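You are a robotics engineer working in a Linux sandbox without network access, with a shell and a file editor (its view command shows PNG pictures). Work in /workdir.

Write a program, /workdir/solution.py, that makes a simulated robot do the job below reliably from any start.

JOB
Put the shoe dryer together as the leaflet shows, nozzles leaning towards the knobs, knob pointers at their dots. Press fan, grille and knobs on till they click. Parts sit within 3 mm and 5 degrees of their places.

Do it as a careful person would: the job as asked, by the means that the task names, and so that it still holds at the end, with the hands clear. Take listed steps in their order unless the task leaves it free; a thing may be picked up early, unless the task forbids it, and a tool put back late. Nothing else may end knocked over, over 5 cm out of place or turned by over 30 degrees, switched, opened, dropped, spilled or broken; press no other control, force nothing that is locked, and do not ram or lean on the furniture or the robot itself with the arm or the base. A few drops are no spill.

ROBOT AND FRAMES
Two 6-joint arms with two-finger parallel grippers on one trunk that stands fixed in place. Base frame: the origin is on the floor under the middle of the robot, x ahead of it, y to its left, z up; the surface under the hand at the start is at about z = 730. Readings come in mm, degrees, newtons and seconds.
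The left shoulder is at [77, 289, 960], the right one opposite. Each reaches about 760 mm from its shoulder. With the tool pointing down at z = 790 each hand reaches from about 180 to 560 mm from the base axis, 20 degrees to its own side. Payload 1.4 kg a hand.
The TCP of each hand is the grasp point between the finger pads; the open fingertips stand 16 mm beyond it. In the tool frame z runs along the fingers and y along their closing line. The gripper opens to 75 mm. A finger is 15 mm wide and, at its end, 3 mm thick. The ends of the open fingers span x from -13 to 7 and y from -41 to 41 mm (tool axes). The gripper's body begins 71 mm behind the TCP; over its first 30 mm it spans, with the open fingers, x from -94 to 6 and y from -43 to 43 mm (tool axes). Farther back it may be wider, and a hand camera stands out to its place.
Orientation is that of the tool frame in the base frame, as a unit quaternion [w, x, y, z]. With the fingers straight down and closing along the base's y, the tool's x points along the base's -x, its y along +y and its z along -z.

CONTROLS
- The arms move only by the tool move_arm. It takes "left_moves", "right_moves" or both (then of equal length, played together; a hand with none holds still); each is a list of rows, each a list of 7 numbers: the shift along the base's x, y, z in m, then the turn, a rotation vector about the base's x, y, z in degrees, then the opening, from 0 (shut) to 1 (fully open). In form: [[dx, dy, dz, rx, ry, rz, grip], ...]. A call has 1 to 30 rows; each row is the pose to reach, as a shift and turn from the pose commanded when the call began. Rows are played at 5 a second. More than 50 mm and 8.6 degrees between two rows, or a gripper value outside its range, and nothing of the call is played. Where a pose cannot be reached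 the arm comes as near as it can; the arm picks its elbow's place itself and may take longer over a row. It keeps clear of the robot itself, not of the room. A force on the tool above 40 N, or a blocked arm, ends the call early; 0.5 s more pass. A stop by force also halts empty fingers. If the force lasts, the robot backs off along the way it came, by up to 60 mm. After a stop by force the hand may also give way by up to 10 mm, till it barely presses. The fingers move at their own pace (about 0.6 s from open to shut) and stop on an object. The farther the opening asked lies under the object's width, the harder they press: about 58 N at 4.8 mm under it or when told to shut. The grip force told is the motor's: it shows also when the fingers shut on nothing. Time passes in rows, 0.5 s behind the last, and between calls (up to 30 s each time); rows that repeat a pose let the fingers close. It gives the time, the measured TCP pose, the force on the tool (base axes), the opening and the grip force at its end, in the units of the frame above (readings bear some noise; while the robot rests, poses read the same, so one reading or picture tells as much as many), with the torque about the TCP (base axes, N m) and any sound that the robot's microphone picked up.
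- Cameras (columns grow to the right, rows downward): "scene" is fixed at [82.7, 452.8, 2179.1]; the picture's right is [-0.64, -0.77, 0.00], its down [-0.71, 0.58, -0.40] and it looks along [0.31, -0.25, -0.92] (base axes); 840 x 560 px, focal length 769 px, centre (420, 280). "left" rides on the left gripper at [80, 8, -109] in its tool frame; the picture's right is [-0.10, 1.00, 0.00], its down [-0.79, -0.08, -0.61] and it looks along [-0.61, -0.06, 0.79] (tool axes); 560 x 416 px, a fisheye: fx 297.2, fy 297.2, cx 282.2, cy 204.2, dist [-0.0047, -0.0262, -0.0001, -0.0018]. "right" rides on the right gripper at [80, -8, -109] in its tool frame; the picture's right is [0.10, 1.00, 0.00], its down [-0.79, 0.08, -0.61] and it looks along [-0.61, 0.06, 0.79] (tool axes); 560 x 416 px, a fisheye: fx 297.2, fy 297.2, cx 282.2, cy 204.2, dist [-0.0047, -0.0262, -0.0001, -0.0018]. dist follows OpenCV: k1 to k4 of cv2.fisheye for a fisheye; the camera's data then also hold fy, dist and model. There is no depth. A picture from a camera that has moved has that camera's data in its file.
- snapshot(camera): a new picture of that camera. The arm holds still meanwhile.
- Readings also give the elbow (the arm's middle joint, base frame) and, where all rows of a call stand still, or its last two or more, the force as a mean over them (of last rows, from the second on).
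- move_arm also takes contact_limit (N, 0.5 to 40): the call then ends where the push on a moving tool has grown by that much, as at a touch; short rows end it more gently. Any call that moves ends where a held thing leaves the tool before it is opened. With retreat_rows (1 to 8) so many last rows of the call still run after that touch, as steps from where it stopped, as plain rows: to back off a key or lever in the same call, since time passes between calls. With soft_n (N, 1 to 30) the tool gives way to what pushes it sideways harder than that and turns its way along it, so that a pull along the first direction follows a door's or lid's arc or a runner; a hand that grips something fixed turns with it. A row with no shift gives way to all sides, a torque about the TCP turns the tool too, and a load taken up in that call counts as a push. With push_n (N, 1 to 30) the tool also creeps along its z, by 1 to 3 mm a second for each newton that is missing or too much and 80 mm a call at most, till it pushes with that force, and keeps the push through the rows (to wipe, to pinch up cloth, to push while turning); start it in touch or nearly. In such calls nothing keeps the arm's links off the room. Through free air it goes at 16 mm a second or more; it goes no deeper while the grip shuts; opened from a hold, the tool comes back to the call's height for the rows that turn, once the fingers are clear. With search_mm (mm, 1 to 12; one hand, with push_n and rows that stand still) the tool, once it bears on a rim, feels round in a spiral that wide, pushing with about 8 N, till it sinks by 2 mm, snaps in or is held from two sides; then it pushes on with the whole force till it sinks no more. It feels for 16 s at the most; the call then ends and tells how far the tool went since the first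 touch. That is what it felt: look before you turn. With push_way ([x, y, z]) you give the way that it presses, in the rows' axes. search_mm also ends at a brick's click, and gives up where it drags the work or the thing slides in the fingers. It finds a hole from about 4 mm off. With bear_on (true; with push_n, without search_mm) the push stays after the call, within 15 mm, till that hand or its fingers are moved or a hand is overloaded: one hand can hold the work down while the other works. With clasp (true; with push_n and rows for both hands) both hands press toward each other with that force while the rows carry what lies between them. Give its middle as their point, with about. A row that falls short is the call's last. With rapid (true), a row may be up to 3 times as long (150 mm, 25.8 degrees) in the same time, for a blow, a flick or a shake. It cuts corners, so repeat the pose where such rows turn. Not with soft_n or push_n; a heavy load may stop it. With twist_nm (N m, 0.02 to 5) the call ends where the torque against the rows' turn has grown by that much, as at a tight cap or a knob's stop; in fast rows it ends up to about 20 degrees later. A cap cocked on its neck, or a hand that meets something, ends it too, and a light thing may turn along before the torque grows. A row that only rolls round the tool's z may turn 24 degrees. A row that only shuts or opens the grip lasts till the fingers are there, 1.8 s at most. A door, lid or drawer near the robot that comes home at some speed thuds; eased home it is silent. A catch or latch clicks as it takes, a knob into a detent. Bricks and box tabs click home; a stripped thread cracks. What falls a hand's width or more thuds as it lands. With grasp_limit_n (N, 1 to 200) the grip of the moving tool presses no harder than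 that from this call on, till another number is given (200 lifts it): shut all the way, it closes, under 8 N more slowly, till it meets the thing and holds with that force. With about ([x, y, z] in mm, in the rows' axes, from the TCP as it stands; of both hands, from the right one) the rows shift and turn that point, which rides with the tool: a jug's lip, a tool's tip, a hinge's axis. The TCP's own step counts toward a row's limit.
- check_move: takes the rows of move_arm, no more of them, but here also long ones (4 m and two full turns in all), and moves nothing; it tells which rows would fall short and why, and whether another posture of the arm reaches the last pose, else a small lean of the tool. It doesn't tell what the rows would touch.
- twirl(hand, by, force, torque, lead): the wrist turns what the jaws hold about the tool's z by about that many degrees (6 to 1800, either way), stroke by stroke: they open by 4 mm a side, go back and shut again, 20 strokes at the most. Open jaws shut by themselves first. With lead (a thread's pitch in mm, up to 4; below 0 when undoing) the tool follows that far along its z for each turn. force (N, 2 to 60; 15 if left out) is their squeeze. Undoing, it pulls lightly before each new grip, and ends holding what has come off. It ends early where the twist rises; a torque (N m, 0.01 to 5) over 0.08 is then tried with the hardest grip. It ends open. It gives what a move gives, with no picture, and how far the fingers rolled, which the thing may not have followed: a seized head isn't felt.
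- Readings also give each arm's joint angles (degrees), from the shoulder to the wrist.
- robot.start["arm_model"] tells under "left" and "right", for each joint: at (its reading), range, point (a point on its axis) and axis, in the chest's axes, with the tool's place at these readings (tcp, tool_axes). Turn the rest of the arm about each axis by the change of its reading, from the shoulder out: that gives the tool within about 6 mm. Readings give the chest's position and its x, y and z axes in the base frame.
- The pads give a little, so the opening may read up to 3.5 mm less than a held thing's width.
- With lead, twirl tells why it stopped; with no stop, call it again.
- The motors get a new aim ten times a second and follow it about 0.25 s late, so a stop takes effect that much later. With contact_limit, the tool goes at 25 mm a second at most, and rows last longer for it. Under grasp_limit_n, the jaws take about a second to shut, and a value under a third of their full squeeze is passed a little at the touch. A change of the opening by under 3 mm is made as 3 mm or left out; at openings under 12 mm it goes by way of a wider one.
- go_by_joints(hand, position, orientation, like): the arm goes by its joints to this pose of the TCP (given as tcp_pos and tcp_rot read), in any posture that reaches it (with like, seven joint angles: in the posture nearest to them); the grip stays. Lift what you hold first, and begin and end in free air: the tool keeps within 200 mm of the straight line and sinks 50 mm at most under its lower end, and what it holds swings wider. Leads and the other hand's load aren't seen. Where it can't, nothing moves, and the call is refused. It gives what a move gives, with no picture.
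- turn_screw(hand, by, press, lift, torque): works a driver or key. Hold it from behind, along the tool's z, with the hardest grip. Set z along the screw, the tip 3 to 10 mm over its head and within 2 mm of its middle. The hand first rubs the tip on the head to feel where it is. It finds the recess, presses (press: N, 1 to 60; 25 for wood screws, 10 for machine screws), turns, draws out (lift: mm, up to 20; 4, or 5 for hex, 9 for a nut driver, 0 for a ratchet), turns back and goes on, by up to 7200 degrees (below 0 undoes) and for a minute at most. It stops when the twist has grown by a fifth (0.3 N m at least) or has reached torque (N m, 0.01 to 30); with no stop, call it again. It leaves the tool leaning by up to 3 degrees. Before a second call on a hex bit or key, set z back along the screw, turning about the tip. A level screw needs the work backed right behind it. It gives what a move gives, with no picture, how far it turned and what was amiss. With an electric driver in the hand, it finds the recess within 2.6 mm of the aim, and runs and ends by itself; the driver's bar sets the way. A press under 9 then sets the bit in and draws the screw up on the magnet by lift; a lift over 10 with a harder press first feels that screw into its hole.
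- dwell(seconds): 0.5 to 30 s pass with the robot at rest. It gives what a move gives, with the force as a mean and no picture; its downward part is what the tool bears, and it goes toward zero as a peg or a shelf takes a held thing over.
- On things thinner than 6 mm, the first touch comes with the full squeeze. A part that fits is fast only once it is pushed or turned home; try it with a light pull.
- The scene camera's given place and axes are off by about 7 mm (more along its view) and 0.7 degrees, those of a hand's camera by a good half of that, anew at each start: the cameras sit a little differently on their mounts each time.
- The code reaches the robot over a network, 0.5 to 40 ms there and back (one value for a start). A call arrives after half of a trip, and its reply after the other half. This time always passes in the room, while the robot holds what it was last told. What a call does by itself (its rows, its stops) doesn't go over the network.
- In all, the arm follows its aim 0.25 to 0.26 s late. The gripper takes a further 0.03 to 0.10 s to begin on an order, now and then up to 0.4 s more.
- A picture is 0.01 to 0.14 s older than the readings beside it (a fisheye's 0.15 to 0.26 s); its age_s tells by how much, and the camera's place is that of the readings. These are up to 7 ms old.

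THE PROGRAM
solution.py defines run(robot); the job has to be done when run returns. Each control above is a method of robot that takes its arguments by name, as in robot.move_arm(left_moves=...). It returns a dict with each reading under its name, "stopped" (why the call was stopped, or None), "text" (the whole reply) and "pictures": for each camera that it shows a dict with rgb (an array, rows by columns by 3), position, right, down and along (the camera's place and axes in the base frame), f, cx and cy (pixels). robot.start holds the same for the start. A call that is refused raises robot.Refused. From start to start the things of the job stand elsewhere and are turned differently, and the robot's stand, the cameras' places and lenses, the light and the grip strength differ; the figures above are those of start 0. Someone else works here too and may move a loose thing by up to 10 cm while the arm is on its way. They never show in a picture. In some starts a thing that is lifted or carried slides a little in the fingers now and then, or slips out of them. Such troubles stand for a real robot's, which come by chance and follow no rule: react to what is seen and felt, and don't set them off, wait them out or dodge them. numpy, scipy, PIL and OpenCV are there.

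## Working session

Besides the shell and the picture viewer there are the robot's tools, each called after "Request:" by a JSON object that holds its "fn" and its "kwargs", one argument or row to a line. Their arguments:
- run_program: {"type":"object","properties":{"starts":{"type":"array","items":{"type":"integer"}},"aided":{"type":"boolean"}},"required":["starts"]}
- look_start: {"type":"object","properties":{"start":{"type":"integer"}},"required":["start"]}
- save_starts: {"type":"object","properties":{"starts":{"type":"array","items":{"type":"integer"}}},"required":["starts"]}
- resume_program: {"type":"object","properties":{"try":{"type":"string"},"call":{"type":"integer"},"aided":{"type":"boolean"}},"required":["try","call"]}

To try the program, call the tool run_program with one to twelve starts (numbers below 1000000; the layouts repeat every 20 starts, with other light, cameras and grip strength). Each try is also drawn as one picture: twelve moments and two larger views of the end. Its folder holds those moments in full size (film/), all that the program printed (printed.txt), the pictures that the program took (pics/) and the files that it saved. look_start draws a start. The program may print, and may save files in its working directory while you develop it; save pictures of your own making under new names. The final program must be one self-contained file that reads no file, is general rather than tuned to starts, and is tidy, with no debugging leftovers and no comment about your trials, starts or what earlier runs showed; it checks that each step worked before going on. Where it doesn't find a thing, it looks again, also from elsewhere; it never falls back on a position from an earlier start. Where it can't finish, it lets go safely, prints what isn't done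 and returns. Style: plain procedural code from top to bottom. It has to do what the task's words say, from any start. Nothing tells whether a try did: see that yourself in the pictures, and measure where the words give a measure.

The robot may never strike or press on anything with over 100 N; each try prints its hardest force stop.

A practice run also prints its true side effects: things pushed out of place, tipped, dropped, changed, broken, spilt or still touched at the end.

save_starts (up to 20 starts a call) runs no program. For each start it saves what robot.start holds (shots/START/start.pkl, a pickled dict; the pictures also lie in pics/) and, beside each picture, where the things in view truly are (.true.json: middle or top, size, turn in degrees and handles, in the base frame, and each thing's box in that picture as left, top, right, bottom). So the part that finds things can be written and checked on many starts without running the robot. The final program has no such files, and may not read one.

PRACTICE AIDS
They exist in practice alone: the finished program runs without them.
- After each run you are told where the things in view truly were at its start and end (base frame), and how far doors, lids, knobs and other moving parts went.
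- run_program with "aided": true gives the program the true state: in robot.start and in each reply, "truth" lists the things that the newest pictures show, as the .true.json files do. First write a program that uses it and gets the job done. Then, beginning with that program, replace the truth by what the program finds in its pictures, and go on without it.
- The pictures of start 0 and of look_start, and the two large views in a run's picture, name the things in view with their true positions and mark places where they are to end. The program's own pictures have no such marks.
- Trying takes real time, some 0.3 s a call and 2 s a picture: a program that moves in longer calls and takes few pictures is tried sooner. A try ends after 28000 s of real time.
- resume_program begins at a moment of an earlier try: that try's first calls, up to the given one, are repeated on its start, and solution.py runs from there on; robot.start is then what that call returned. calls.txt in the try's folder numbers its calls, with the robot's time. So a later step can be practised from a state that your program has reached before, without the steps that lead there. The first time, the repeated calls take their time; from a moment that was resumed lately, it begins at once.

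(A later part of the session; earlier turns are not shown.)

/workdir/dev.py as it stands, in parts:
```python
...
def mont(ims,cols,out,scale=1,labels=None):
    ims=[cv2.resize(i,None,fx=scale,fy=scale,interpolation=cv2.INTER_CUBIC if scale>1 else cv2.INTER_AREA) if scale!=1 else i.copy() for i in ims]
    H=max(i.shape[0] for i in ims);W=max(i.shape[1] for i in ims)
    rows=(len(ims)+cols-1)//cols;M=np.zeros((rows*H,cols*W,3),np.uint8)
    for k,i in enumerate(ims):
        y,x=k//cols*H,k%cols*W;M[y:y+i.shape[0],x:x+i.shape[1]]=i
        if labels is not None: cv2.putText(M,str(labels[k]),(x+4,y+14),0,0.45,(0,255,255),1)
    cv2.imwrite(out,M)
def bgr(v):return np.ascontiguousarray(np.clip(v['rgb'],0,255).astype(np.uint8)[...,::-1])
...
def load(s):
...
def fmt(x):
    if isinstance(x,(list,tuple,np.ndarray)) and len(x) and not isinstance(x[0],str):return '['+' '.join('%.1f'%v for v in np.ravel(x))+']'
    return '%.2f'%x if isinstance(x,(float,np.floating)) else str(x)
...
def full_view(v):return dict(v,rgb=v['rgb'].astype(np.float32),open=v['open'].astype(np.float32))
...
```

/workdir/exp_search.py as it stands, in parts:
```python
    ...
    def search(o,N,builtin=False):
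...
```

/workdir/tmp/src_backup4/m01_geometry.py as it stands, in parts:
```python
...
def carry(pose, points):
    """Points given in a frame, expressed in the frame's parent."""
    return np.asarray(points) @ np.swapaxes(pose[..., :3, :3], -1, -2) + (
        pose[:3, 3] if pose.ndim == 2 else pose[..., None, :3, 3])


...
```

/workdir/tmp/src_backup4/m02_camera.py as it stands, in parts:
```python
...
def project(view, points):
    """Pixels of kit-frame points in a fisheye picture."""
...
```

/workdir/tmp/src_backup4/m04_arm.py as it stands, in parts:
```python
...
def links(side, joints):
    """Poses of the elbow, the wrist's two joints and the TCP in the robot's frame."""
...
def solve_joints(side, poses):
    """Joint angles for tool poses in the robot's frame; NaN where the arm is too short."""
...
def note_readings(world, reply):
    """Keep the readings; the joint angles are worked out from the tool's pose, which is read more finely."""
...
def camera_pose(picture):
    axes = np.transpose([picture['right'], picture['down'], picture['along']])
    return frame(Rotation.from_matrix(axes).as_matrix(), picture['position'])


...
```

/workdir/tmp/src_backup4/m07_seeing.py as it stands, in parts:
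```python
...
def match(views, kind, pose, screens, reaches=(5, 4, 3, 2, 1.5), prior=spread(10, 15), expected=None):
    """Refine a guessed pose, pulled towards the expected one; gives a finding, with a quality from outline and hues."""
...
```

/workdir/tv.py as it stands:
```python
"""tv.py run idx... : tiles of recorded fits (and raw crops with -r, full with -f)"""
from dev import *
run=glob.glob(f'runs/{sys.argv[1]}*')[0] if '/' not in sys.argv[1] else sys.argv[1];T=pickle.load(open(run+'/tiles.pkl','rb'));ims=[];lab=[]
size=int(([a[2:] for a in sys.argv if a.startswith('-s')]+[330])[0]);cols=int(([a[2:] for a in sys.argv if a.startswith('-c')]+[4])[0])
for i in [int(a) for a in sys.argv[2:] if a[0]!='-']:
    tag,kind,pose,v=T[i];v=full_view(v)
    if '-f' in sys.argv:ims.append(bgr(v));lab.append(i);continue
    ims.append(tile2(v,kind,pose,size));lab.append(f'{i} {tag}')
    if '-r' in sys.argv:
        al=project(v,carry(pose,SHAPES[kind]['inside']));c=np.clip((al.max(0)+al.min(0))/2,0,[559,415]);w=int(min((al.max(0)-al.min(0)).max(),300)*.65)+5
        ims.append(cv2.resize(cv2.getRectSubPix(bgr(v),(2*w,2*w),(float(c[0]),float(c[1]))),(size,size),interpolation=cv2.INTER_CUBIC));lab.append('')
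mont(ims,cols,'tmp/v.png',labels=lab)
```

```bash
cd /workdir; python3 - <<'E'
from dev import *
T=pickle.load(open('runs/025_start0/tiles.pkl','rb'));ims=[]
for i in (0,3,7,30):
    tag,kind,pose,v=T[i];v=full_view(v);im=bgr(v)
    for u in project(v,carry(pose,SHAPES[kind]['edges'][::3,:3])):cv2.circle(im,tuple(np.round(u).astype(int)),0,(0,255,255),-1)
    ims.append(im)
mont(ims,2,'tmp/v.png',labels=[0,3,7,30])
L=pickle.load(open('runs/025_start0/log.pkl','rb'))['log']
for i,(n,kw,r) in enumerate(L):
    if r.get('stopped'):
        for j in range(i-2,i+5):
            n,kw,r=L[j];print(j,n,r.get('left_gripper_width'),r.get('left_tcp_pos'),r.get('left_ft_force'),[round(x[-1]*75,1) for x in kw.get('left_moves',[])][-1:],r.get('stopped'),[l for l in r['text'].split('\n') if 'heard' in l])
E
```

```text
280 move_arm 20.7 [516.4, -7.2, 822.2] [-1.0, 0.7, 16.9] [0.0] None []
281 move_arm 20.7 [514.9, -6.0, 820.0] [0.2, -0.3, 20.1] [0.0] None []
282 move_arm 20.7 [519.0, -10.3, 826.1] [0.3, -0.3, 2.8] [0.0] stopped in row 3 (left hand): the arm was blocked; the commanded pose is now the measured one ['heard: snap']
283 move_arm 20.7 [519.4, -9.2, 825.6] [0.0, -1.1, 1.3] [0.0] None []
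284 move_arm 20.7 [519.3, -9.3, 825.7] [1.4, -1.8, 1.4] [0.0] None []
285 move_arm 26.5 [518.0, -8.9, 826.0] [0.4, 0.2, 0.2] [26.7] None []
286 move_arm 33.5 [517.7, -9.2, 826.0] [-0.1, 0.0, 0.7] [33.0] None []
```

View /workdir/tmp/v.png

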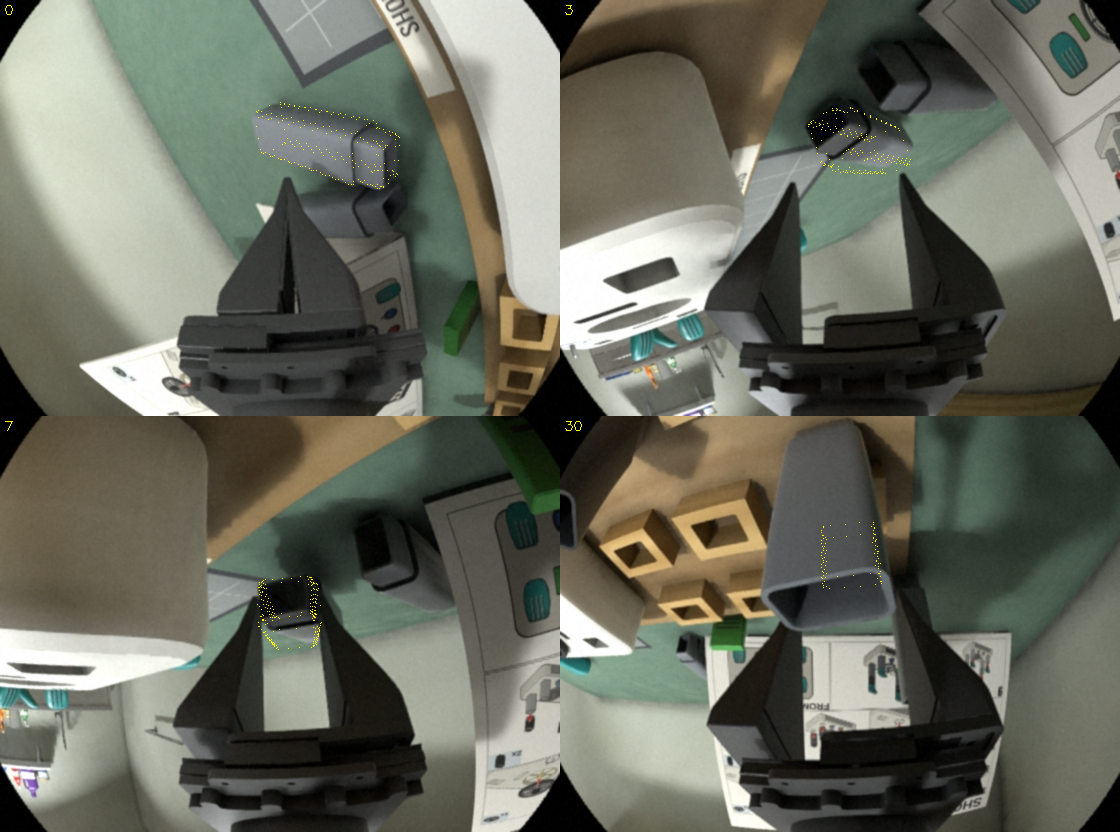

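```bash
cd /workdir; cat > sm.py <<'E'
"""sm.py run... : one line per move with anomalies only"""
import sys,re,glob
import numpy as np
def vec(s):return np.array(list(map(float,s.split())))
for run in [r for a in sys.argv[1:] if a[0]!='-' for r in sorted(glob.glob(f'runs/{a}*'))]:
    print('==',run);cur='';bad=False;n=0;ok=[]
    def flush():
        global cur,bad
        if cur:
            if bad or '-a' in sys.argv:print(cur)
            else:ok.append(cur.split(' ')[0])
        cur='';bad=False
    for l in open(run+'/notes.txt'):
        l=l.rstrip();w=l.split();t=w[0];idx=(re.findall(r'#\d+$',l)+[''])[0];E=re.search(r'ERR\[(.*?)\] tilt (\d+)/(\d+)',l)
        e=np.linalg.norm(vec(E[1])) if E else 0;dt=abs(int(E[2])-int(E[3])) if E else 0
        if t!='stroke' and t!='press' and n:cur+=f' s{n}';bad|=n>9;n=0
        if t=='MOVE':
            flush();m=re.match(r'MOVE (.*?) (left|right) \[(.*?)\] (\S+) to \[(.*?)\] (\S+) skew (\S+) slant (\S+) (\d+) (\d+)',l)
            cur=f"{m[1][:2]}{'>' if m[9]!='1' else ''} {m[2][0]} @{m[10]} {vec(m[3]).round().astype(int).tolist()} z{float(m[4]):.1f} sk{float(m[7]):.0f} sl{float(m[8]):.0f}:".replace(', ',',')
        elif t=='SLIDE':flush();cur=l;bad=True
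        elif t=='stroke':n+=1
        elif t in('MISSED','NOT','LOST','NO','correct'):cur+=' '+(t if t!='NOT' else 'NOTPUT');bad=True
        elif t=='STOP':cur+=' STOP('+('blocked' if 'blocked' in l else 'reach' if 'reach' in l else 'force' if 'force' in l else l[10:70])+')';bad=True
        elif t=='shut':
            m=re.search(r' ([\d.]+) ([\d.]+) \[.*?\] \[(.*?)\]',l);d=float(m[1])-float(m[2]);f=np.linalg.norm(vec(m[3]))
            if not -3<d<2.5 or f>9:cur+=f' shut{float(m[1]):.0f}/{float(m[2]):.0f},{f:.0f}N';bad=True
        elif t in('check','closer','load','seat'):
            q=float(re.search(r'\] (?:-?[\d.]+ )?(-?[\d.]+) ',l+' ')[1]) if t!='closer' else float(re.search(r'\] (-?[\d.]+) ',l)[1])
            odd=e>3 or dt>3 or q<{'check':.3,'closer':.6,'load':.2,'seat':.42}[t]
            if odd:cur+=f" {t}{idx}(q{q:.2f}"+(f",e{e:.0f}" if e>3 else '')+(f",t{E[2]}/{E[3]}" if dt>3 else '')+')';bad=True
            if 'SLIPPED' in l:cur+=' slip'+idx
        elif t=='found' and cur:cur+=' found'
    flush();print('plain:',' '.join(ok))
E
python3 sm.py 025_start12 025_start10 025_start4 | cut -c1-420
```

```text
== runs/025_start12
SLIDE short duct left [188.6 97.6 -55.0] [-4.3 24.1 0.0] [0.8 -0.3 -0.6] 109 closer#6(q0.44,e11)
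SLIDE short duct left [177.7 122.9 -54.6] [-12.2 68.9 0.0] [0.7 -0.5 -0.6] 127 closer#9(q-0.01,e23) closer#10(q-0.04,e27) found
SLIDE short duct left [206.3 225.2 -55.7] [-21.0 36.4 0.0] [0.7 -0.4 -0.6] 158
gr r @229 [-164,184,-50] z1.0 sk0 sl30: s11 correct s15 STOP(blocked)
lo> l @498 [45,261,-31] z0.2 sk0 sl105: check#61(q0.06,e13,t76/90)
lo> l @510 [36,268,-36] z-0.0 sk14 sl105: shut21/29,3N MISSED STOP(blocked)
lo l @566 [-166,162,-41] z-0.0 sk0 sl75: load#72(q0.59,e3) s1
lo> l @600 [33,276,-35] z-0.0 sk0 sl80: load#78(q0.77,e3)
lo> l @631 [-164,137,-41] z-0.0 sk0 sl75: closer#84(q0.52)
lo l @699 [12,334,-17] z0.6 sk0 sl35: check#91(q-0.04,e81,t55/100) closer#92(q-0.11,e78,t126/100) closer#93(q-0.20,e80,t120/100) found
lo l @762 [38,403,-47] z-0.2 sk15 sl70: s11 correct s5 correct load#105(q0.54,e5) load#106(q0.65,e4) s18 load#107(q0.66,e4) load#108(q0.68,e4) s19 correct load#109(q0.53,e7) load#110(q0.60,e5) s16 NOTPUT load#111(q0.61,e5) load#112(q0.61,e5) load#113(q0.67,e4) s11 correct load#114(q0.62,e7) load#115(q0.58,e6) s17 load#116(q0.47,e7) load#117(q0.60,e6) s18 load#118(q0.55,e6) load#119(q0.66,e5) s19 load#120(q0.58,e8) lo
lo> l @1096 [-167,121,-45] z0.0 sk0 sl70: slip#128 load#129(q0.64,e4)
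sh> l @1164 [183,256,-55] z-0.0 sk21 sl135: load#138(q0.66,e4)
sh> l @1198 [174,170,-55] z-0.0 sk0 sl135: load#143(q0.33,e4) load#145(q0.35,e3) slip#145
sh r @1253 [-164,-61,-45] z-0.0 sk0 sl55: load#153(q0.47,t90/86) slip#153
no> r @1284 [168,-189,-22] z1.0 sk41 sl44: load#158(q0.18,e8) slip#158 STOP( stopped in row 4 (right hand): the held thing left the tool) NOTPUT LOST found
no> l @1347 [-126,47,-39] z0.4 sk0 sl50: closer#169(q-0.17,e53,t4/70) closer#170(q-0.16,e53,t3/70) found
no> r @1400 [-161,274,-40] z0.3 sk0 sl20: load#172(q0.29,e4) load#173(q0.30,e4) load#174(q0.31,e5)
no> r @1435 [-25,-292,-11] z1.0 sk0 sl21: closer#181(q-0.10,e39,t6/70) closer#182(q-0.07,e41,t6/70) found
no l @1522 [-157,-146,-12] z1.0 sk0 sl54: s1 seat#193(q0.34)
no r @1559 [15,-183,-10] z1.0 sk0 sl44: s2 s17 s5 s1
no l @1658 [-162,320,-11] z1.0 sk0 sl31: check#206(q-0.18,e349) closer#207(q-0.33,e347,t123/0) closer#208(q-0.40,e347,t123/0) STOP(blocked)
no r @1746 [-114,-342,-38] z0.1 sk0 sl61: shut23/20,2N load#211(q0.26,t0/4) load#212(q0.28,e3) s1
plain: lo> fa du ca ca> ca he ti lo> lo lo lo sh no> no>
== runs/025_start10
SLIDE nozzle right [16.3 -171.2 -39.6] [-105.0 0.0 0.0] [-0.0 0.0 -1.0] 82
fa l @95 [-202,-152,-50] z0.9 sk0 sl45: load#5(q0.16,e4,t1/24) s11 correct load#6(q0.24,t1/23) load#7(q0.26,t0/24) s13 seat#8(q0.00)
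ca l @250 [-141,292,-37] z1.0 sk0 sl15: slip#21 load#22(q0.57,e3,t1/9) load#23(q0.57,e4,t0/9) s11 load#24(q0.54,e4,t0/9) load#25(q0.56,e4,t0/9) s13
lo l @433 [146,276,-19] z1.0 sk0 sl30: load#47(q0.67,e4) s1
lo> l @463 [176,357,-52] z0.1 sk0 sl120: load#52(q0.57,e4)
lo r @493 [-168,-252,-43] z0.0 sk0 sl55: s5 correct s17 correct slip#62 s15
lo l @615 [-128,482,-55] z0.0 sk0 sl85: STOP(force) MISSED closer#71(q0.59)
lo l @628 [-128,482,-55] z-0.0 sk0 sl75: STOP(blocked) MISSED STOP(blocked) STOP(blocked) closer#75(q0.59)
sh> l @698 [209,178,-52] z-0.0 sk15 sl125: load#87(q0.45,e5)
sh r @730 [148,57,-28] z1.0 sk0 sl65: load#92(q0.46,e3) s4
no> r @795 [48,-380,-11] z1.0 sk0 sl21: closer#105(q-0.05,e45,t9/70) closer#106(q-0.20,e48,t4/70) found
no> l @849 [-96,-174,-40] z0.3 sk0 sl90: load#109(q0.18) slip#109 load#110(q0.53,e5,t68/51)
no> r @883 [-150,-228,-40] z0.4 sk0 sl40: closer#116(q-0.20,e43,t6/70) closer#117(q-0.08,e48,t8/70) found
no> l @967 [-163,169,-40] z0.3 sk0 sl35: closer#127(q0.47)
no> r @1001 [-182,-174,-40] z0.3 sk0 sl45: closer#133(q0.00,e48,t4/70) closer#134(q-0.14,e47,t124/70) found
no> r @1048 [-159,-188,-40] z0.3 sk0 sl45: closer#139(q0.02,e44,t4/70) closer#140(q-0.04,e44,t5/70) found
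no> l @1102 [-132,-75,-40] z0.3 sk0 sl40: closer#145(q0.50)
no r @1169 [159,-171,-22] z1.0 sk0 sl36: load#154(q0.53,e4) load#155(q0.58,e3) s1
no r @1227 [-146,186,-11] z1.0 sk0 sl31: check#163(q-0.08,e49,t1/70) closer#164(q-0.17,e49,t5/70) closer#165(q-0.15,e51,t5/70) found
no> r @1259 [-168,148,-40] z0.3 sk0 sl45: load#168(q0.46,e3) load#169(q0.60,e3)
plain: du gr ca he ti lo lo> lo sh no> no no no
== runs/025_start4
ca l @222 [160,221,-47] z1.0 sk0 sl30: load#21(q0.78,e5) s6
he> l @260 [-218,83,-57] z-0.1 sk28 sl80: check#25(q0.57,t94/89) shut29/25,1N load#26(q0.31,t101/89) STOP(stopped in row 29 (left hand): the held thing left the tool;) NOTPUT LOST found
SLIDE heat knob left [-128.4 201.9 -49.0] [18.8 6.8 0.0] [0.0 0.0 -1.0] 289
he> r @335 [-115,206,-49] z-1.0 sk0 sl130: load#35(q0.56,e3) closer#38(q0.81,t93/89)
lo> l @483 [210,28,-52] z-0.0 sk32 sl120: load#59(q0.42,e5,t97/92) load#60(q0.44,t90/84) load#61(q0.52,t90/84)
lo l @587 [161,390,-19] z1.0 sk0 sl30: load#76(q0.66,e3) s2
no r @680 [81,-215,-9] z1.0 sk0 sl50: load#92(q0.31,e3) load#93(q0.31,e3) s1
plain: fa du gr ca sh> he ti lo lo lo sh sh no no no
```

```bash
cd /workdir; awk '/^MOVE.* 762 /,/^MOVE.* 1096 /' runs/025_start12/notes.txt | grep -v stroke | cut -c1-150 | head -24; awk '/^MOVE.* 762 /,/^MOVE.* 1096 /' runs/025_start12/notes.txt | grep stroke | head -14 | cut -c1-120; python3 tv.py runs/025_start12 102 103 105 106 109 114 -r -s250 -c6; python3 -c "
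import pickle;T=pickle.load(open('runs/025_start12/tiles.pkl','rb'));print(T[105][3]['truth'])"
```

```text
MOVE long duct left [37.6 402.7 -47.3] -0.18 to [-49.0 -98.0 -18.0] 1.00 skew 15.00 slant 70.00 1 762 857.99
check long duct [-0.3 -0.3 -0.3 0.4 -0.4 0.1] 0.49 0.65 ERR[0.5 -0.0 -0.8] tilt 100/100 #99
shut long duct 36.50 35.60 [-0.5 -0.4 0.0] [-1.2 0.3 1.3]
load long duct [-0.6 0.3 -0.4 0.1] 0.40 0.51 slip 0.48 [0.3 1.1 -2.0 -0.8]  True ERR[0.6 0.6 -0.2] tilt 101/100 #100
load long duct [0.0 0.3 -0.0 0.0] 0.56 0.66 slip 0.66 [0.1 0.4 -0.3 0.3]  True ERR[-2.6 0.6 0.6] tilt 1/1 #101
load long duct [-0.1 0.0 -0.0 -0.0] 0.56 0.67 slip 0.69 [-0.1 0.0 0.1 0.0]  True ERR[-2.2 -1.4 0.3] tilt 0/1 #102
landed long duct [-1.1 -0.3 -1.9 0.3 0.2 -0.5] [-0.3 -0.2 4.6]
loaded long duct [-1.7 -0.7 -0.4 0.2 -0.2 -0.6]
correct long duct 2.27 0.34
load long duct [0.8 -0.2 0.4 0.0] 0.49 0.59 slip 0.61 [1.3 -0.1 -1.0 0.4]  False ERR[0.4 -1.0 2.4] tilt 0/1 #103
load long duct [0.2 0.1 -0.0 -0.0] 0.60 0.71 slip 0.73 [0.7 0.1 -1.4 -0.0]  True ERR[-0.2 -0.5 0.4] tilt 0/1 #104
landed long duct [-0.3 -0.8 -2.5 -0.0 0.3 -0.3] [0.5 -1.2 2.7]
loaded long duct [-0.6 -1.5 -1.7 -0.1 0.0 -0.4]
correct long duct 2.87 0.33
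load long duct [0.9 -0.2 0.4 0.1] 0.44 0.54 slip 0.63 [2.1 -0.0 -2.9 0.7]  True ERR[4.8 -0.3 0.3] tilt 1/1 #105
load long duct [0.1 0.3 -0.0 -0.0] 0.54 0.65 slip 0.73 [1.4 0.2 -3.4 0.1]  True ERR[3.6 -0.6 0.3] tilt 0/0 #106
landed long duct [0.1 -1.4 -1.8 -0.2 0.4 -0.1] [-0.5 0.8 3.3]
loaded long duct [-0.2 -2.0 -0.4 -0.3 0.2 -0.2]
load long duct [0.1 -0.1 -0.1 -0.0] 0.55 0.66 slip 0.72 [1.2 -0.1 -3.2 0.4]  False ERR[3.0 -1.2 2.2] tilt 2/2 #107
load long duct [0.0 -0.0 -0.2 0.0] 0.57 0.68 slip 0.73 [1.1 -0.1 -3.2 0.6]  True ERR[3.4 -1.5 0.9] tilt 0/1 #108
landed long duct [1.5 -0.3 -1.5 -0.0 0.1 -0.2] [0.7 -1.2 5.0]
loaded long duct [1.1 -0.4 -0.8 -0.1 -0.2 -0.3]
correct long duct 1.81 0.33
load long duct [0.5 -0.1 0.1 0.0] 0.42 0.53 slip 0.64 [2.0 -0.0 -3.9 0.9]  False ERR[6.8 -0.3 2.9] tilt 0/1 #109
  stroke 2 2.35 [-3.5 -3.4 0.9 0.5] [-1.1 3.2 3.4] 1.20 [0.0 0.0]
  stroke 3 2.76 [-3.3 -1.4 -0.5 0.1] [1.5 1.3 3.7] 1.32 [1.0 0.7]
  stroke 4 2.19 [-0.2 -0.7 1.3 1.1] [-3.5 -1.4 5.2] 1.44 [1.5 1.0]
  stroke 5 2.15 [-3.6 -2.6 -0.7 -0.1] [3.2 -3.9 2.3] 1.54 [2.1 1.5]
  stroke 6 2.88 [0.2 1.3 1.1 0.7] [-5.6 1.8 4.2] 1.59 [2.6 1.7]
  stroke 7 3.11 [-3.9 -4.0 0.8 0.7] [0.7 3.2 3.4] 1.57 [3.2 2.1]
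  stroke 8 2.79 [0.3 1.7 0.7 0.2] [-2.5 -3.6 4.0] 1.54 [3.5 2.5]
  stroke 9 2.05 [-2.1 -2.9 1.1 1.0] [-1.5 -1.3 4.6] 1.61 [3.5 2.7]
  stroke 10 2.60 [-0.9 1.4 -0.4 0.4] [1.4 -3.9 2.4] 1.72 [3.5 2.9]
  stroke 11 1.84 [0.0 -0.5 1.4 0.8] [-2.3 -0.8 3.5] 1.92 [3.5 2.8]
  stroke 12 1.37 [-3.3 -1.8 -0.8 -0.2] [5.3 -6.7 3.4] 2.00 [3.5 3.1]
  stroke 2 3.38 [-0.2 -1.9 -0.1 0.0] [-0.6 -0.6 4.5] 1.20 [0.0 0.0]
  stroke 3 2.03 [-1.4 -3.1 -0.9 -0.2] [3.9 -3.6 2.3] 1.38 [0.2 0.5]
  stroke 4 3.39 [2.3 1.1 0.6 0.3] [-3.3 5.7 4.2] 1.42 [0.1 0.8]
{'name': 'long duct', 'centre': [499.0, -156.0, 856.0], 'size': [36.0, 28.0, 103.0], 'yaw': -86.0, 'tilt': 1, 'foot_top_z': [804.0, 908.0], 'c': array([-50., -97.,  57.])}
```

View /workdir/tmp/v.png

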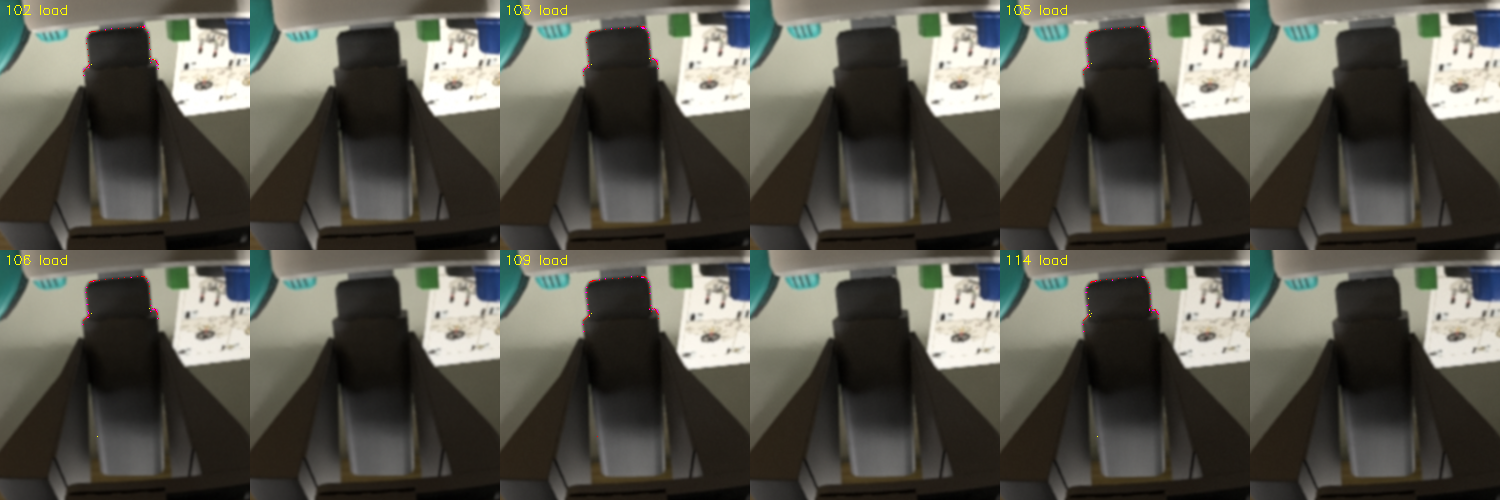

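```bash
cd /workdir; grep -h -B2 -A1 STOP runs/025_start1[02]/notes.txt | grep -v -E 'stroke|press' | sed 's/the commanded pose is now the measured one//' | cut -c1-190; python3 - <<'E'
import re,glob,numpy as np
R={}
for f in glob.glob('/workdir/runs/025*/notes.txt'):
    for l in open(f):
        if l.startswith('MOVE'):sk=float(re.search(r'skew (\S+)',l)[1])
        if l.startswith('shut'):
            m=re.match(r'shut (.*?) ([\d.]+) ([\d.]+) ',l);R.setdefault((m[1][-4:],round(float(m[3])),sk>0),[]).append(round(float(m[2])-float(m[3]),1))
for k in sorted(R):print(k,R[k])
E
```

```text
plan long duct 2.72 [2.7]
MOVE long duct left [-128.0 482.1 -55.1] 0.00 to [-49.0 -98.0 -18.0] 1.00 skew 0.00 slant 85.00 1 615 663.09
STOP left stopped in row 8 (left hand): the force on the tool passed its limit at 40 N (the readings are from after the stop);  [-165.9 518.1 80.0] [0.5 0.5 -0.4] []
MISSED long duct 
--
MOVE long duct left [-128.1 481.9 -55.0] -0.01 to [-49.0 -98.0 -18.0] 1.00 skew 0.00 slant 75.00 1 628 672.51
check long duct [-0.9 0.7 -0.4 -0.1 -0.2 0.6] 0.56 0.72 ERR[-1.6 1.1 -1.2] tilt 90/90 #73
STOP left stopped in row 5 (left hand): the arm was blocked (forearm on something outside);  [-123.6 476.6 0.8] [1.1 0.4 0.1] []
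MISSED long duct 
STOP left stopped in row 12 (left hand): the arm was blocked;  [-149.1 515.2 16.7] [0.9 0.0 0.0] []
closer long duct [1.5 -0.6 -1.0 -0.1 -5.7 -0.6] 0.62 2 ERR[0.4 0.4 -1.8] tilt 90/90 #74
STOP left stopped in row 4 (left hand): the arm was blocked;  [-153.0 505.3 15.9] [-0.5 0.7 -0.1] []
closer long duct [1.5 -0.6 -0.6 -0.4 -5.8 -0.5] 0.59 3 ERR[0.4 0.4 -1.7] tilt 90/90 #75
--
STOP right stopped in row 3 (right hand): the arm was blocked;  [19.7 -2.5 27.3] [-0.9 -1.0 1.8] []
--
shut long duct 21.00 29.20 [0.6 -1.7 0.1] [-2.4 0.5 1.8]
MISSED long duct 
STOP left stopped in row 11 (left hand): the arm was blocked;  [-209.3 533.1 160.4] [-1.8 -2.4 -1.6] []
closer long duct [-4.7 7.9 1.2 0.5 81.9 -1.5] 0.81 3 ERR[-0.1 0.4 -0.3] tilt 90/90 #64
--
load nozzle [1.6 1.5 0.7 0.1] 0.17 0.18 slip 0.35 [-5.0 1.6 2.2 4.9] SLIPPED False ERR[-6.9 -4.7 0.6] tilt 6/5 #158
load nozzle [0.0 0.4 -0.0 0.1] 0.42 0.52 slip 0.53 [0.0 0.5 0.0 0.3]  True ERR[0.8 -0.1 0.2] tilt 1/3 #159
STOP right stopped in row 4 (right hand): the held thing left the tool;  [-159.0 -19.9 28.8] [1.4 0.6 0.2] []
NOT PUT nozzle 
--
closer nozzle [-32.7 -33.0 85.7 93.9 123.4 83.8] -0.33 3 ERR[-205.5 216.9 -177.3] tilt 123/0 #207
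closer nozzle [-32.7 -33.0 85.7 93.9 123.4 83.8] -0.40 5 ERR[-205.5 216.9 -177.3] tilt 123/0 #208
STOP left stopped in row 11 (left hand): the arm was blocked;  [-264.0 534.7 168.0] [-1.0 -0.8 -0.6] []
plan nozzle 2.54 [2.5]
('duct', 21, False) [-0.4]
('duct', 28, False) [-0.5, -0.1, -0.1, -0.3, -0.3, -0.2, -0.4, -0.1]
('duct', 28, True) [-0.5, -0.4, -0.1]
('duct', 29, False) [-0.2]
('duct', 29, True) [-8.2, 0.4]
('duct', 36, False) [-0.3, -0.1, -0.3, -0.3, 0.1, -0.5, -0.4, 0.9, -0.6, -0.5, -0.4, -0.4, -0.4, -0.4, -0.4, -0.4]
('duct', 36, True) [0.9, -0.5]
('heel', 15, False) [-1.0, -0.8, -1.3, -0.6]
('idge', 12, False) [-0.7, -0.9]
('idge', 36, False) [-0.9, -0.9, -0.9, -0.8, -0.9]
('ille', 20, False) [0.8, 0.7, 0.9, 0.7]
('knob', 25, False) [-0.8, -0.8, -0.9, -0.9, -1.7, -0.5]
('knob', 25, True) [3.6]
('knob', 26, False) [-2.1]
('lter', 15, False) [-0.5, -0.7, -0.6, -0.6]
('zzle', 20, False) [2.0, 2.9, 2.3]
('zzle', 21, True) [-0.4]
('zzle', 35, False) [-0.3, 0.3, -0.2, 0.1, -0.2, -0.1]
('zzle', 36, False) [-0.7, -0.0, -0.3, -0.1]
('zzle', 40, False) [-2.0, -1.0, -1.9, -2.0, -1.1, -1.1, -1.1, -1.1, -1.1, -1.0, -1.2]
('zzle', 41, True) [-1.8]
```

```bash
cd /workdir; cat > t51.py <<'E'
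"""where the arm's links were at each stop"""
from dev import *
for run in [r for a in sys.argv[1:] for r in sorted(glob.glob(f'runs/{a}*'))]:
    w=pickle.load(open(run+'/world.pkl','rb'));L=pickle.load(open(run+'/log.pkl','rb'))['log']
    for i,(n,kw,r) in enumerate(L):
        if r.get('stopped') and 'left the tool' not in r['stopped']:
            note_readings(w,r);a=w['arms'][0 if 'left_moves' in kw else 1]
            E=[a['root']@l for l in links(a['side'],a['joints']+a['offsets'])]
            note_readings(w,L[i-1][2] if L[i-1][0]!='snapshot' else L[i-2][2]);q0=a['joints'];note_readings(w,r)
            rows=np.array(kw[a['name']+'_moves'])
            print(run[5:],i,r['stopped'][11:60],len(rows),'\n  q0',fmt(q0),'q',fmt(a['joints']),'\n  elbow',fmt(E[0][:3,3]),'wrist',fmt(E[1][:3,3]),'hand',fmt(E[2][:3,3]),'tcp',fmt(E[3][:3,3]),'cam',fmt(carry(E[3],[82,0,-121])),'goal shift',fmt(rows[-1,:3]*1000))
E
python3 t51.py 025_start10 025_start12; python3 - <<'E'
import pickle
L=pickle.load(open('/workdir/runs/025_start12/log.pkl','rb'))['log']
print([r.get('left_gripper_width') for n,k,r in L[766:1096:14]])
E
```

```text
025_start10 617 row 8 (left hand): the force on the tool passed i 11 
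  q0 [61.8 -19.5 120.0 64.9 0.1 -0.9] q [50.7 29.1 91.2 65.1 3.9 -24.1] 
  elbow [-319.9 372.4 393.8] wrist [-162.1 555.8 322.6] hand [-160.4 557.1 248.6] tcp [-165.1 516.5 81.5] cam [-184.5 434.4 200.8] goal shift [176.6 70.3 -182.0]
025_start10 631 row 5 (left hand): the arm was blocked (forearm o 6 
  q0 [45.9 50.5 77.7 72.7 10.6 -32.7] q [45.7 51.0 78.4 71.4 11.3 -32.5] 
  elbow [-254.7 417.9 330.4] wrist [-91.8 576.7 221.4] hand [-104.4 563.9 149.6] tcp [-122.1 477.9 1.7] cam [-122.5 431.6 140.4] goal shift [-3.5 6.6 -36.9]
025_start10 638 row 12 (left hand): the arm was blocked; the comm 13 
  q0 [30.8 32.3 100.8 54.8 -24.3 -99.8] q [61.2 29.8 114.1 44.3 26.3 -106.8] 
  elbow [-340.4 390.3 392.2] wrist [-242.4 556.4 229.6] hand [-242.8 554.5 155.6] tcp [-147.7 514.2 18.1] cam [-110.9 531.8 158.4] goal shift [-50.7 44.7 6.5]
025_start10 639 row 4 (left hand): the arm was blocked; the comma 22 
  q0 [61.2 29.8 114.1 44.3 26.3 -106.8] q [60.2 30.3 112.5 47.9 24.1 -100.8] 
  elbow [-337.2 390.9 390.9] wrist [-235.0 557.9 231.9] hand [-237.1 553.3 158.1] tcp [-151.5 504.3 17.1] cam [-108.6 515.6 156.4] goal shift [39.0 19.6 1.4]
025_start12 300 row 3 (right hand): the arm was blocked; the comm 3 
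  q0 [23.9 52.9 66.2 30.5 -10.8 -21.0] q [23.9 52.8 65.4 30.4 -10.9 -21.2] 
  elbow [-273.1 -148.6 317.6] wrist [-49.4 -50.6 254.6] hand [-15.7 -36.2 190.3] tcp [19.2 -1.4 25.5] cam [-74.4 -96.0 85.9] goal shift [-13.9 -7.0 -11.2]
025_start12 527 row 11 (left hand): the arm was blocked; the comm 16 
  q0 [11.2 49.9 71.3 35.6 37.5 -27.7] q [42.8 6.3 101.9 53.7 13.7 -10.5] 
  elbow [-433.0 387.7 416.8] wrist [-246.7 556.7 398.4] hand [-234.1 568.1 326.4] tcp [-208.8 533.0 159.9] cam [-292.7 467.6 260.1] goal shift [-421.9 195.4 119.9]
025_start12 1684 row 11 (left hand): the arm was blocked; the comm 20 
  q0 [23.5 37.8 72.8 72.3 30.0 80.1] q [44.1 7.5 97.9 69.4 14.1 37.1] 
  elbow [-429.8 392.4 416.2] wrist [-247.0 566.0 410.2] hand [-246.6 566.3 336.2] tcp [-264.8 535.1 168.0] cam [-363.4 541.0 275.8] goal shift [-302.3 54.6 81.3]
[57.3, 35.7, 35.7, 35.7, 35.5, 35.7, 35.5, 35.5, 35.5, 35.5, 35.5, 35.5, 35.3, 35.3, 35.3, 35.3, 35.3, 35.3, 35.3, 35.3, 35.3, 35.3, None, 51.0]
```

View /workdir/runs/025_start10/film.png

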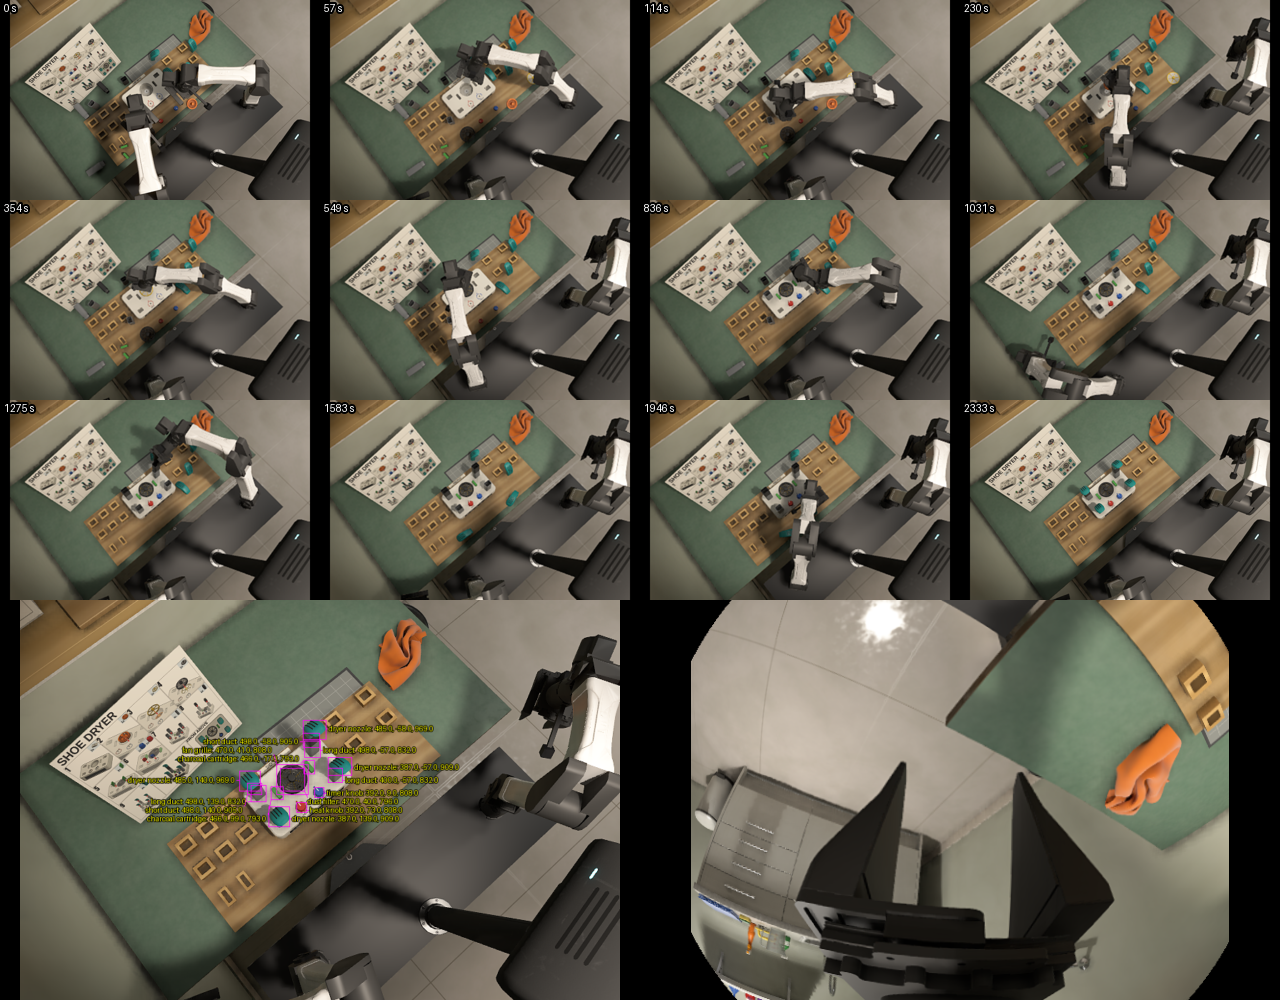

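```bash
cd /workdir; cat > t50.py <<'E'
from dev import *
pics,K,masks=pickle.load(open('tmp/cal6.pkl','rb'));ims=[]
MOT=np.array([[-42,0,0,42],[-72,0,0,42],[-45,0,-40,42]],float)
def draw(im,v,poses,sph,col,k=1,o=0):
    for x,y,z,r in sph:
        P=carry(poses,[[x,y,z]]);u=(v(P)[0]-o)*k;cv2.circle(im,tuple(np.round(u).astype(int)),int(r/norm(P[0]-v.eye)*v.f*k),col,1)
def allof(im,v,q,side,root,k=1,o=0):
    e,w,h,t=(root@l for l in links(side,q))
    draw(im,v,t,HAND_SPHERES[16:19],(0,255,255),k,o);draw(im,v,h,MOT,(0,0,255),k,o);draw(im,v,w,[[0,0,-b,50] for b in range(0,251,50)],(255,255,0),k,o)
p=pics[26];im=np.ascontiguousarray(p['rgb'][...,::-1]);vw={'pose':p['Cm'],'focal':np.array([p['f'],p['fy']]),'centre':np.array([p['cx'],p['cy']]),'dist':p['dist']}
v=lambda P:project(vw,P);v.eye=p['Cm'][:3,3];v.f=p['f'];im=cv2.resize(im[:300,140:440],None,fx=2,fy=2,interpolation=cv2.INTER_CUBIC);im=(255*(im/255)**.6).astype(np.uint8)
allof(im,v,solve_joints(-1,p['T']['right']),-1,np.eye(4),2,np.array([140,0]));ims.append(im)
for s in (12,):
    st=pickle.load(open(f'shots/{s}/start.pkl','rb'));p=st['pictures']['scene'];C=camera_pose(p)
    v=lambda P:(lambda l:l[:,:2]/l[:,2:]*p['f']+[p['cx'],p['cy']])(carry(inv(C),P));v.eye=C[:3,3];v.f=p['f']
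    im=np.ascontiguousarray(p['rgb'][...,::-1]);im=cv2.resize(im,None,fx=2,fy=2,interpolation=cv2.INTER_CUBIC);im=(255*(im/255)**.6).astype(np.uint8)
    w={'arms':[{'name':h,'side':sd} for h,sd in SIDES.items()]};note_readings(w,st)
    for a in w['arms']:allof(im,v,a['joints'],a['side'],np.eye(4),2)
    ims+=[im[140:740,60:560],im[400:1000,720:1120]]
cv2.imwrite('tmp/v.png',np.hstack(ims))
E
python3 t50.py
```

```text
(no output)
```

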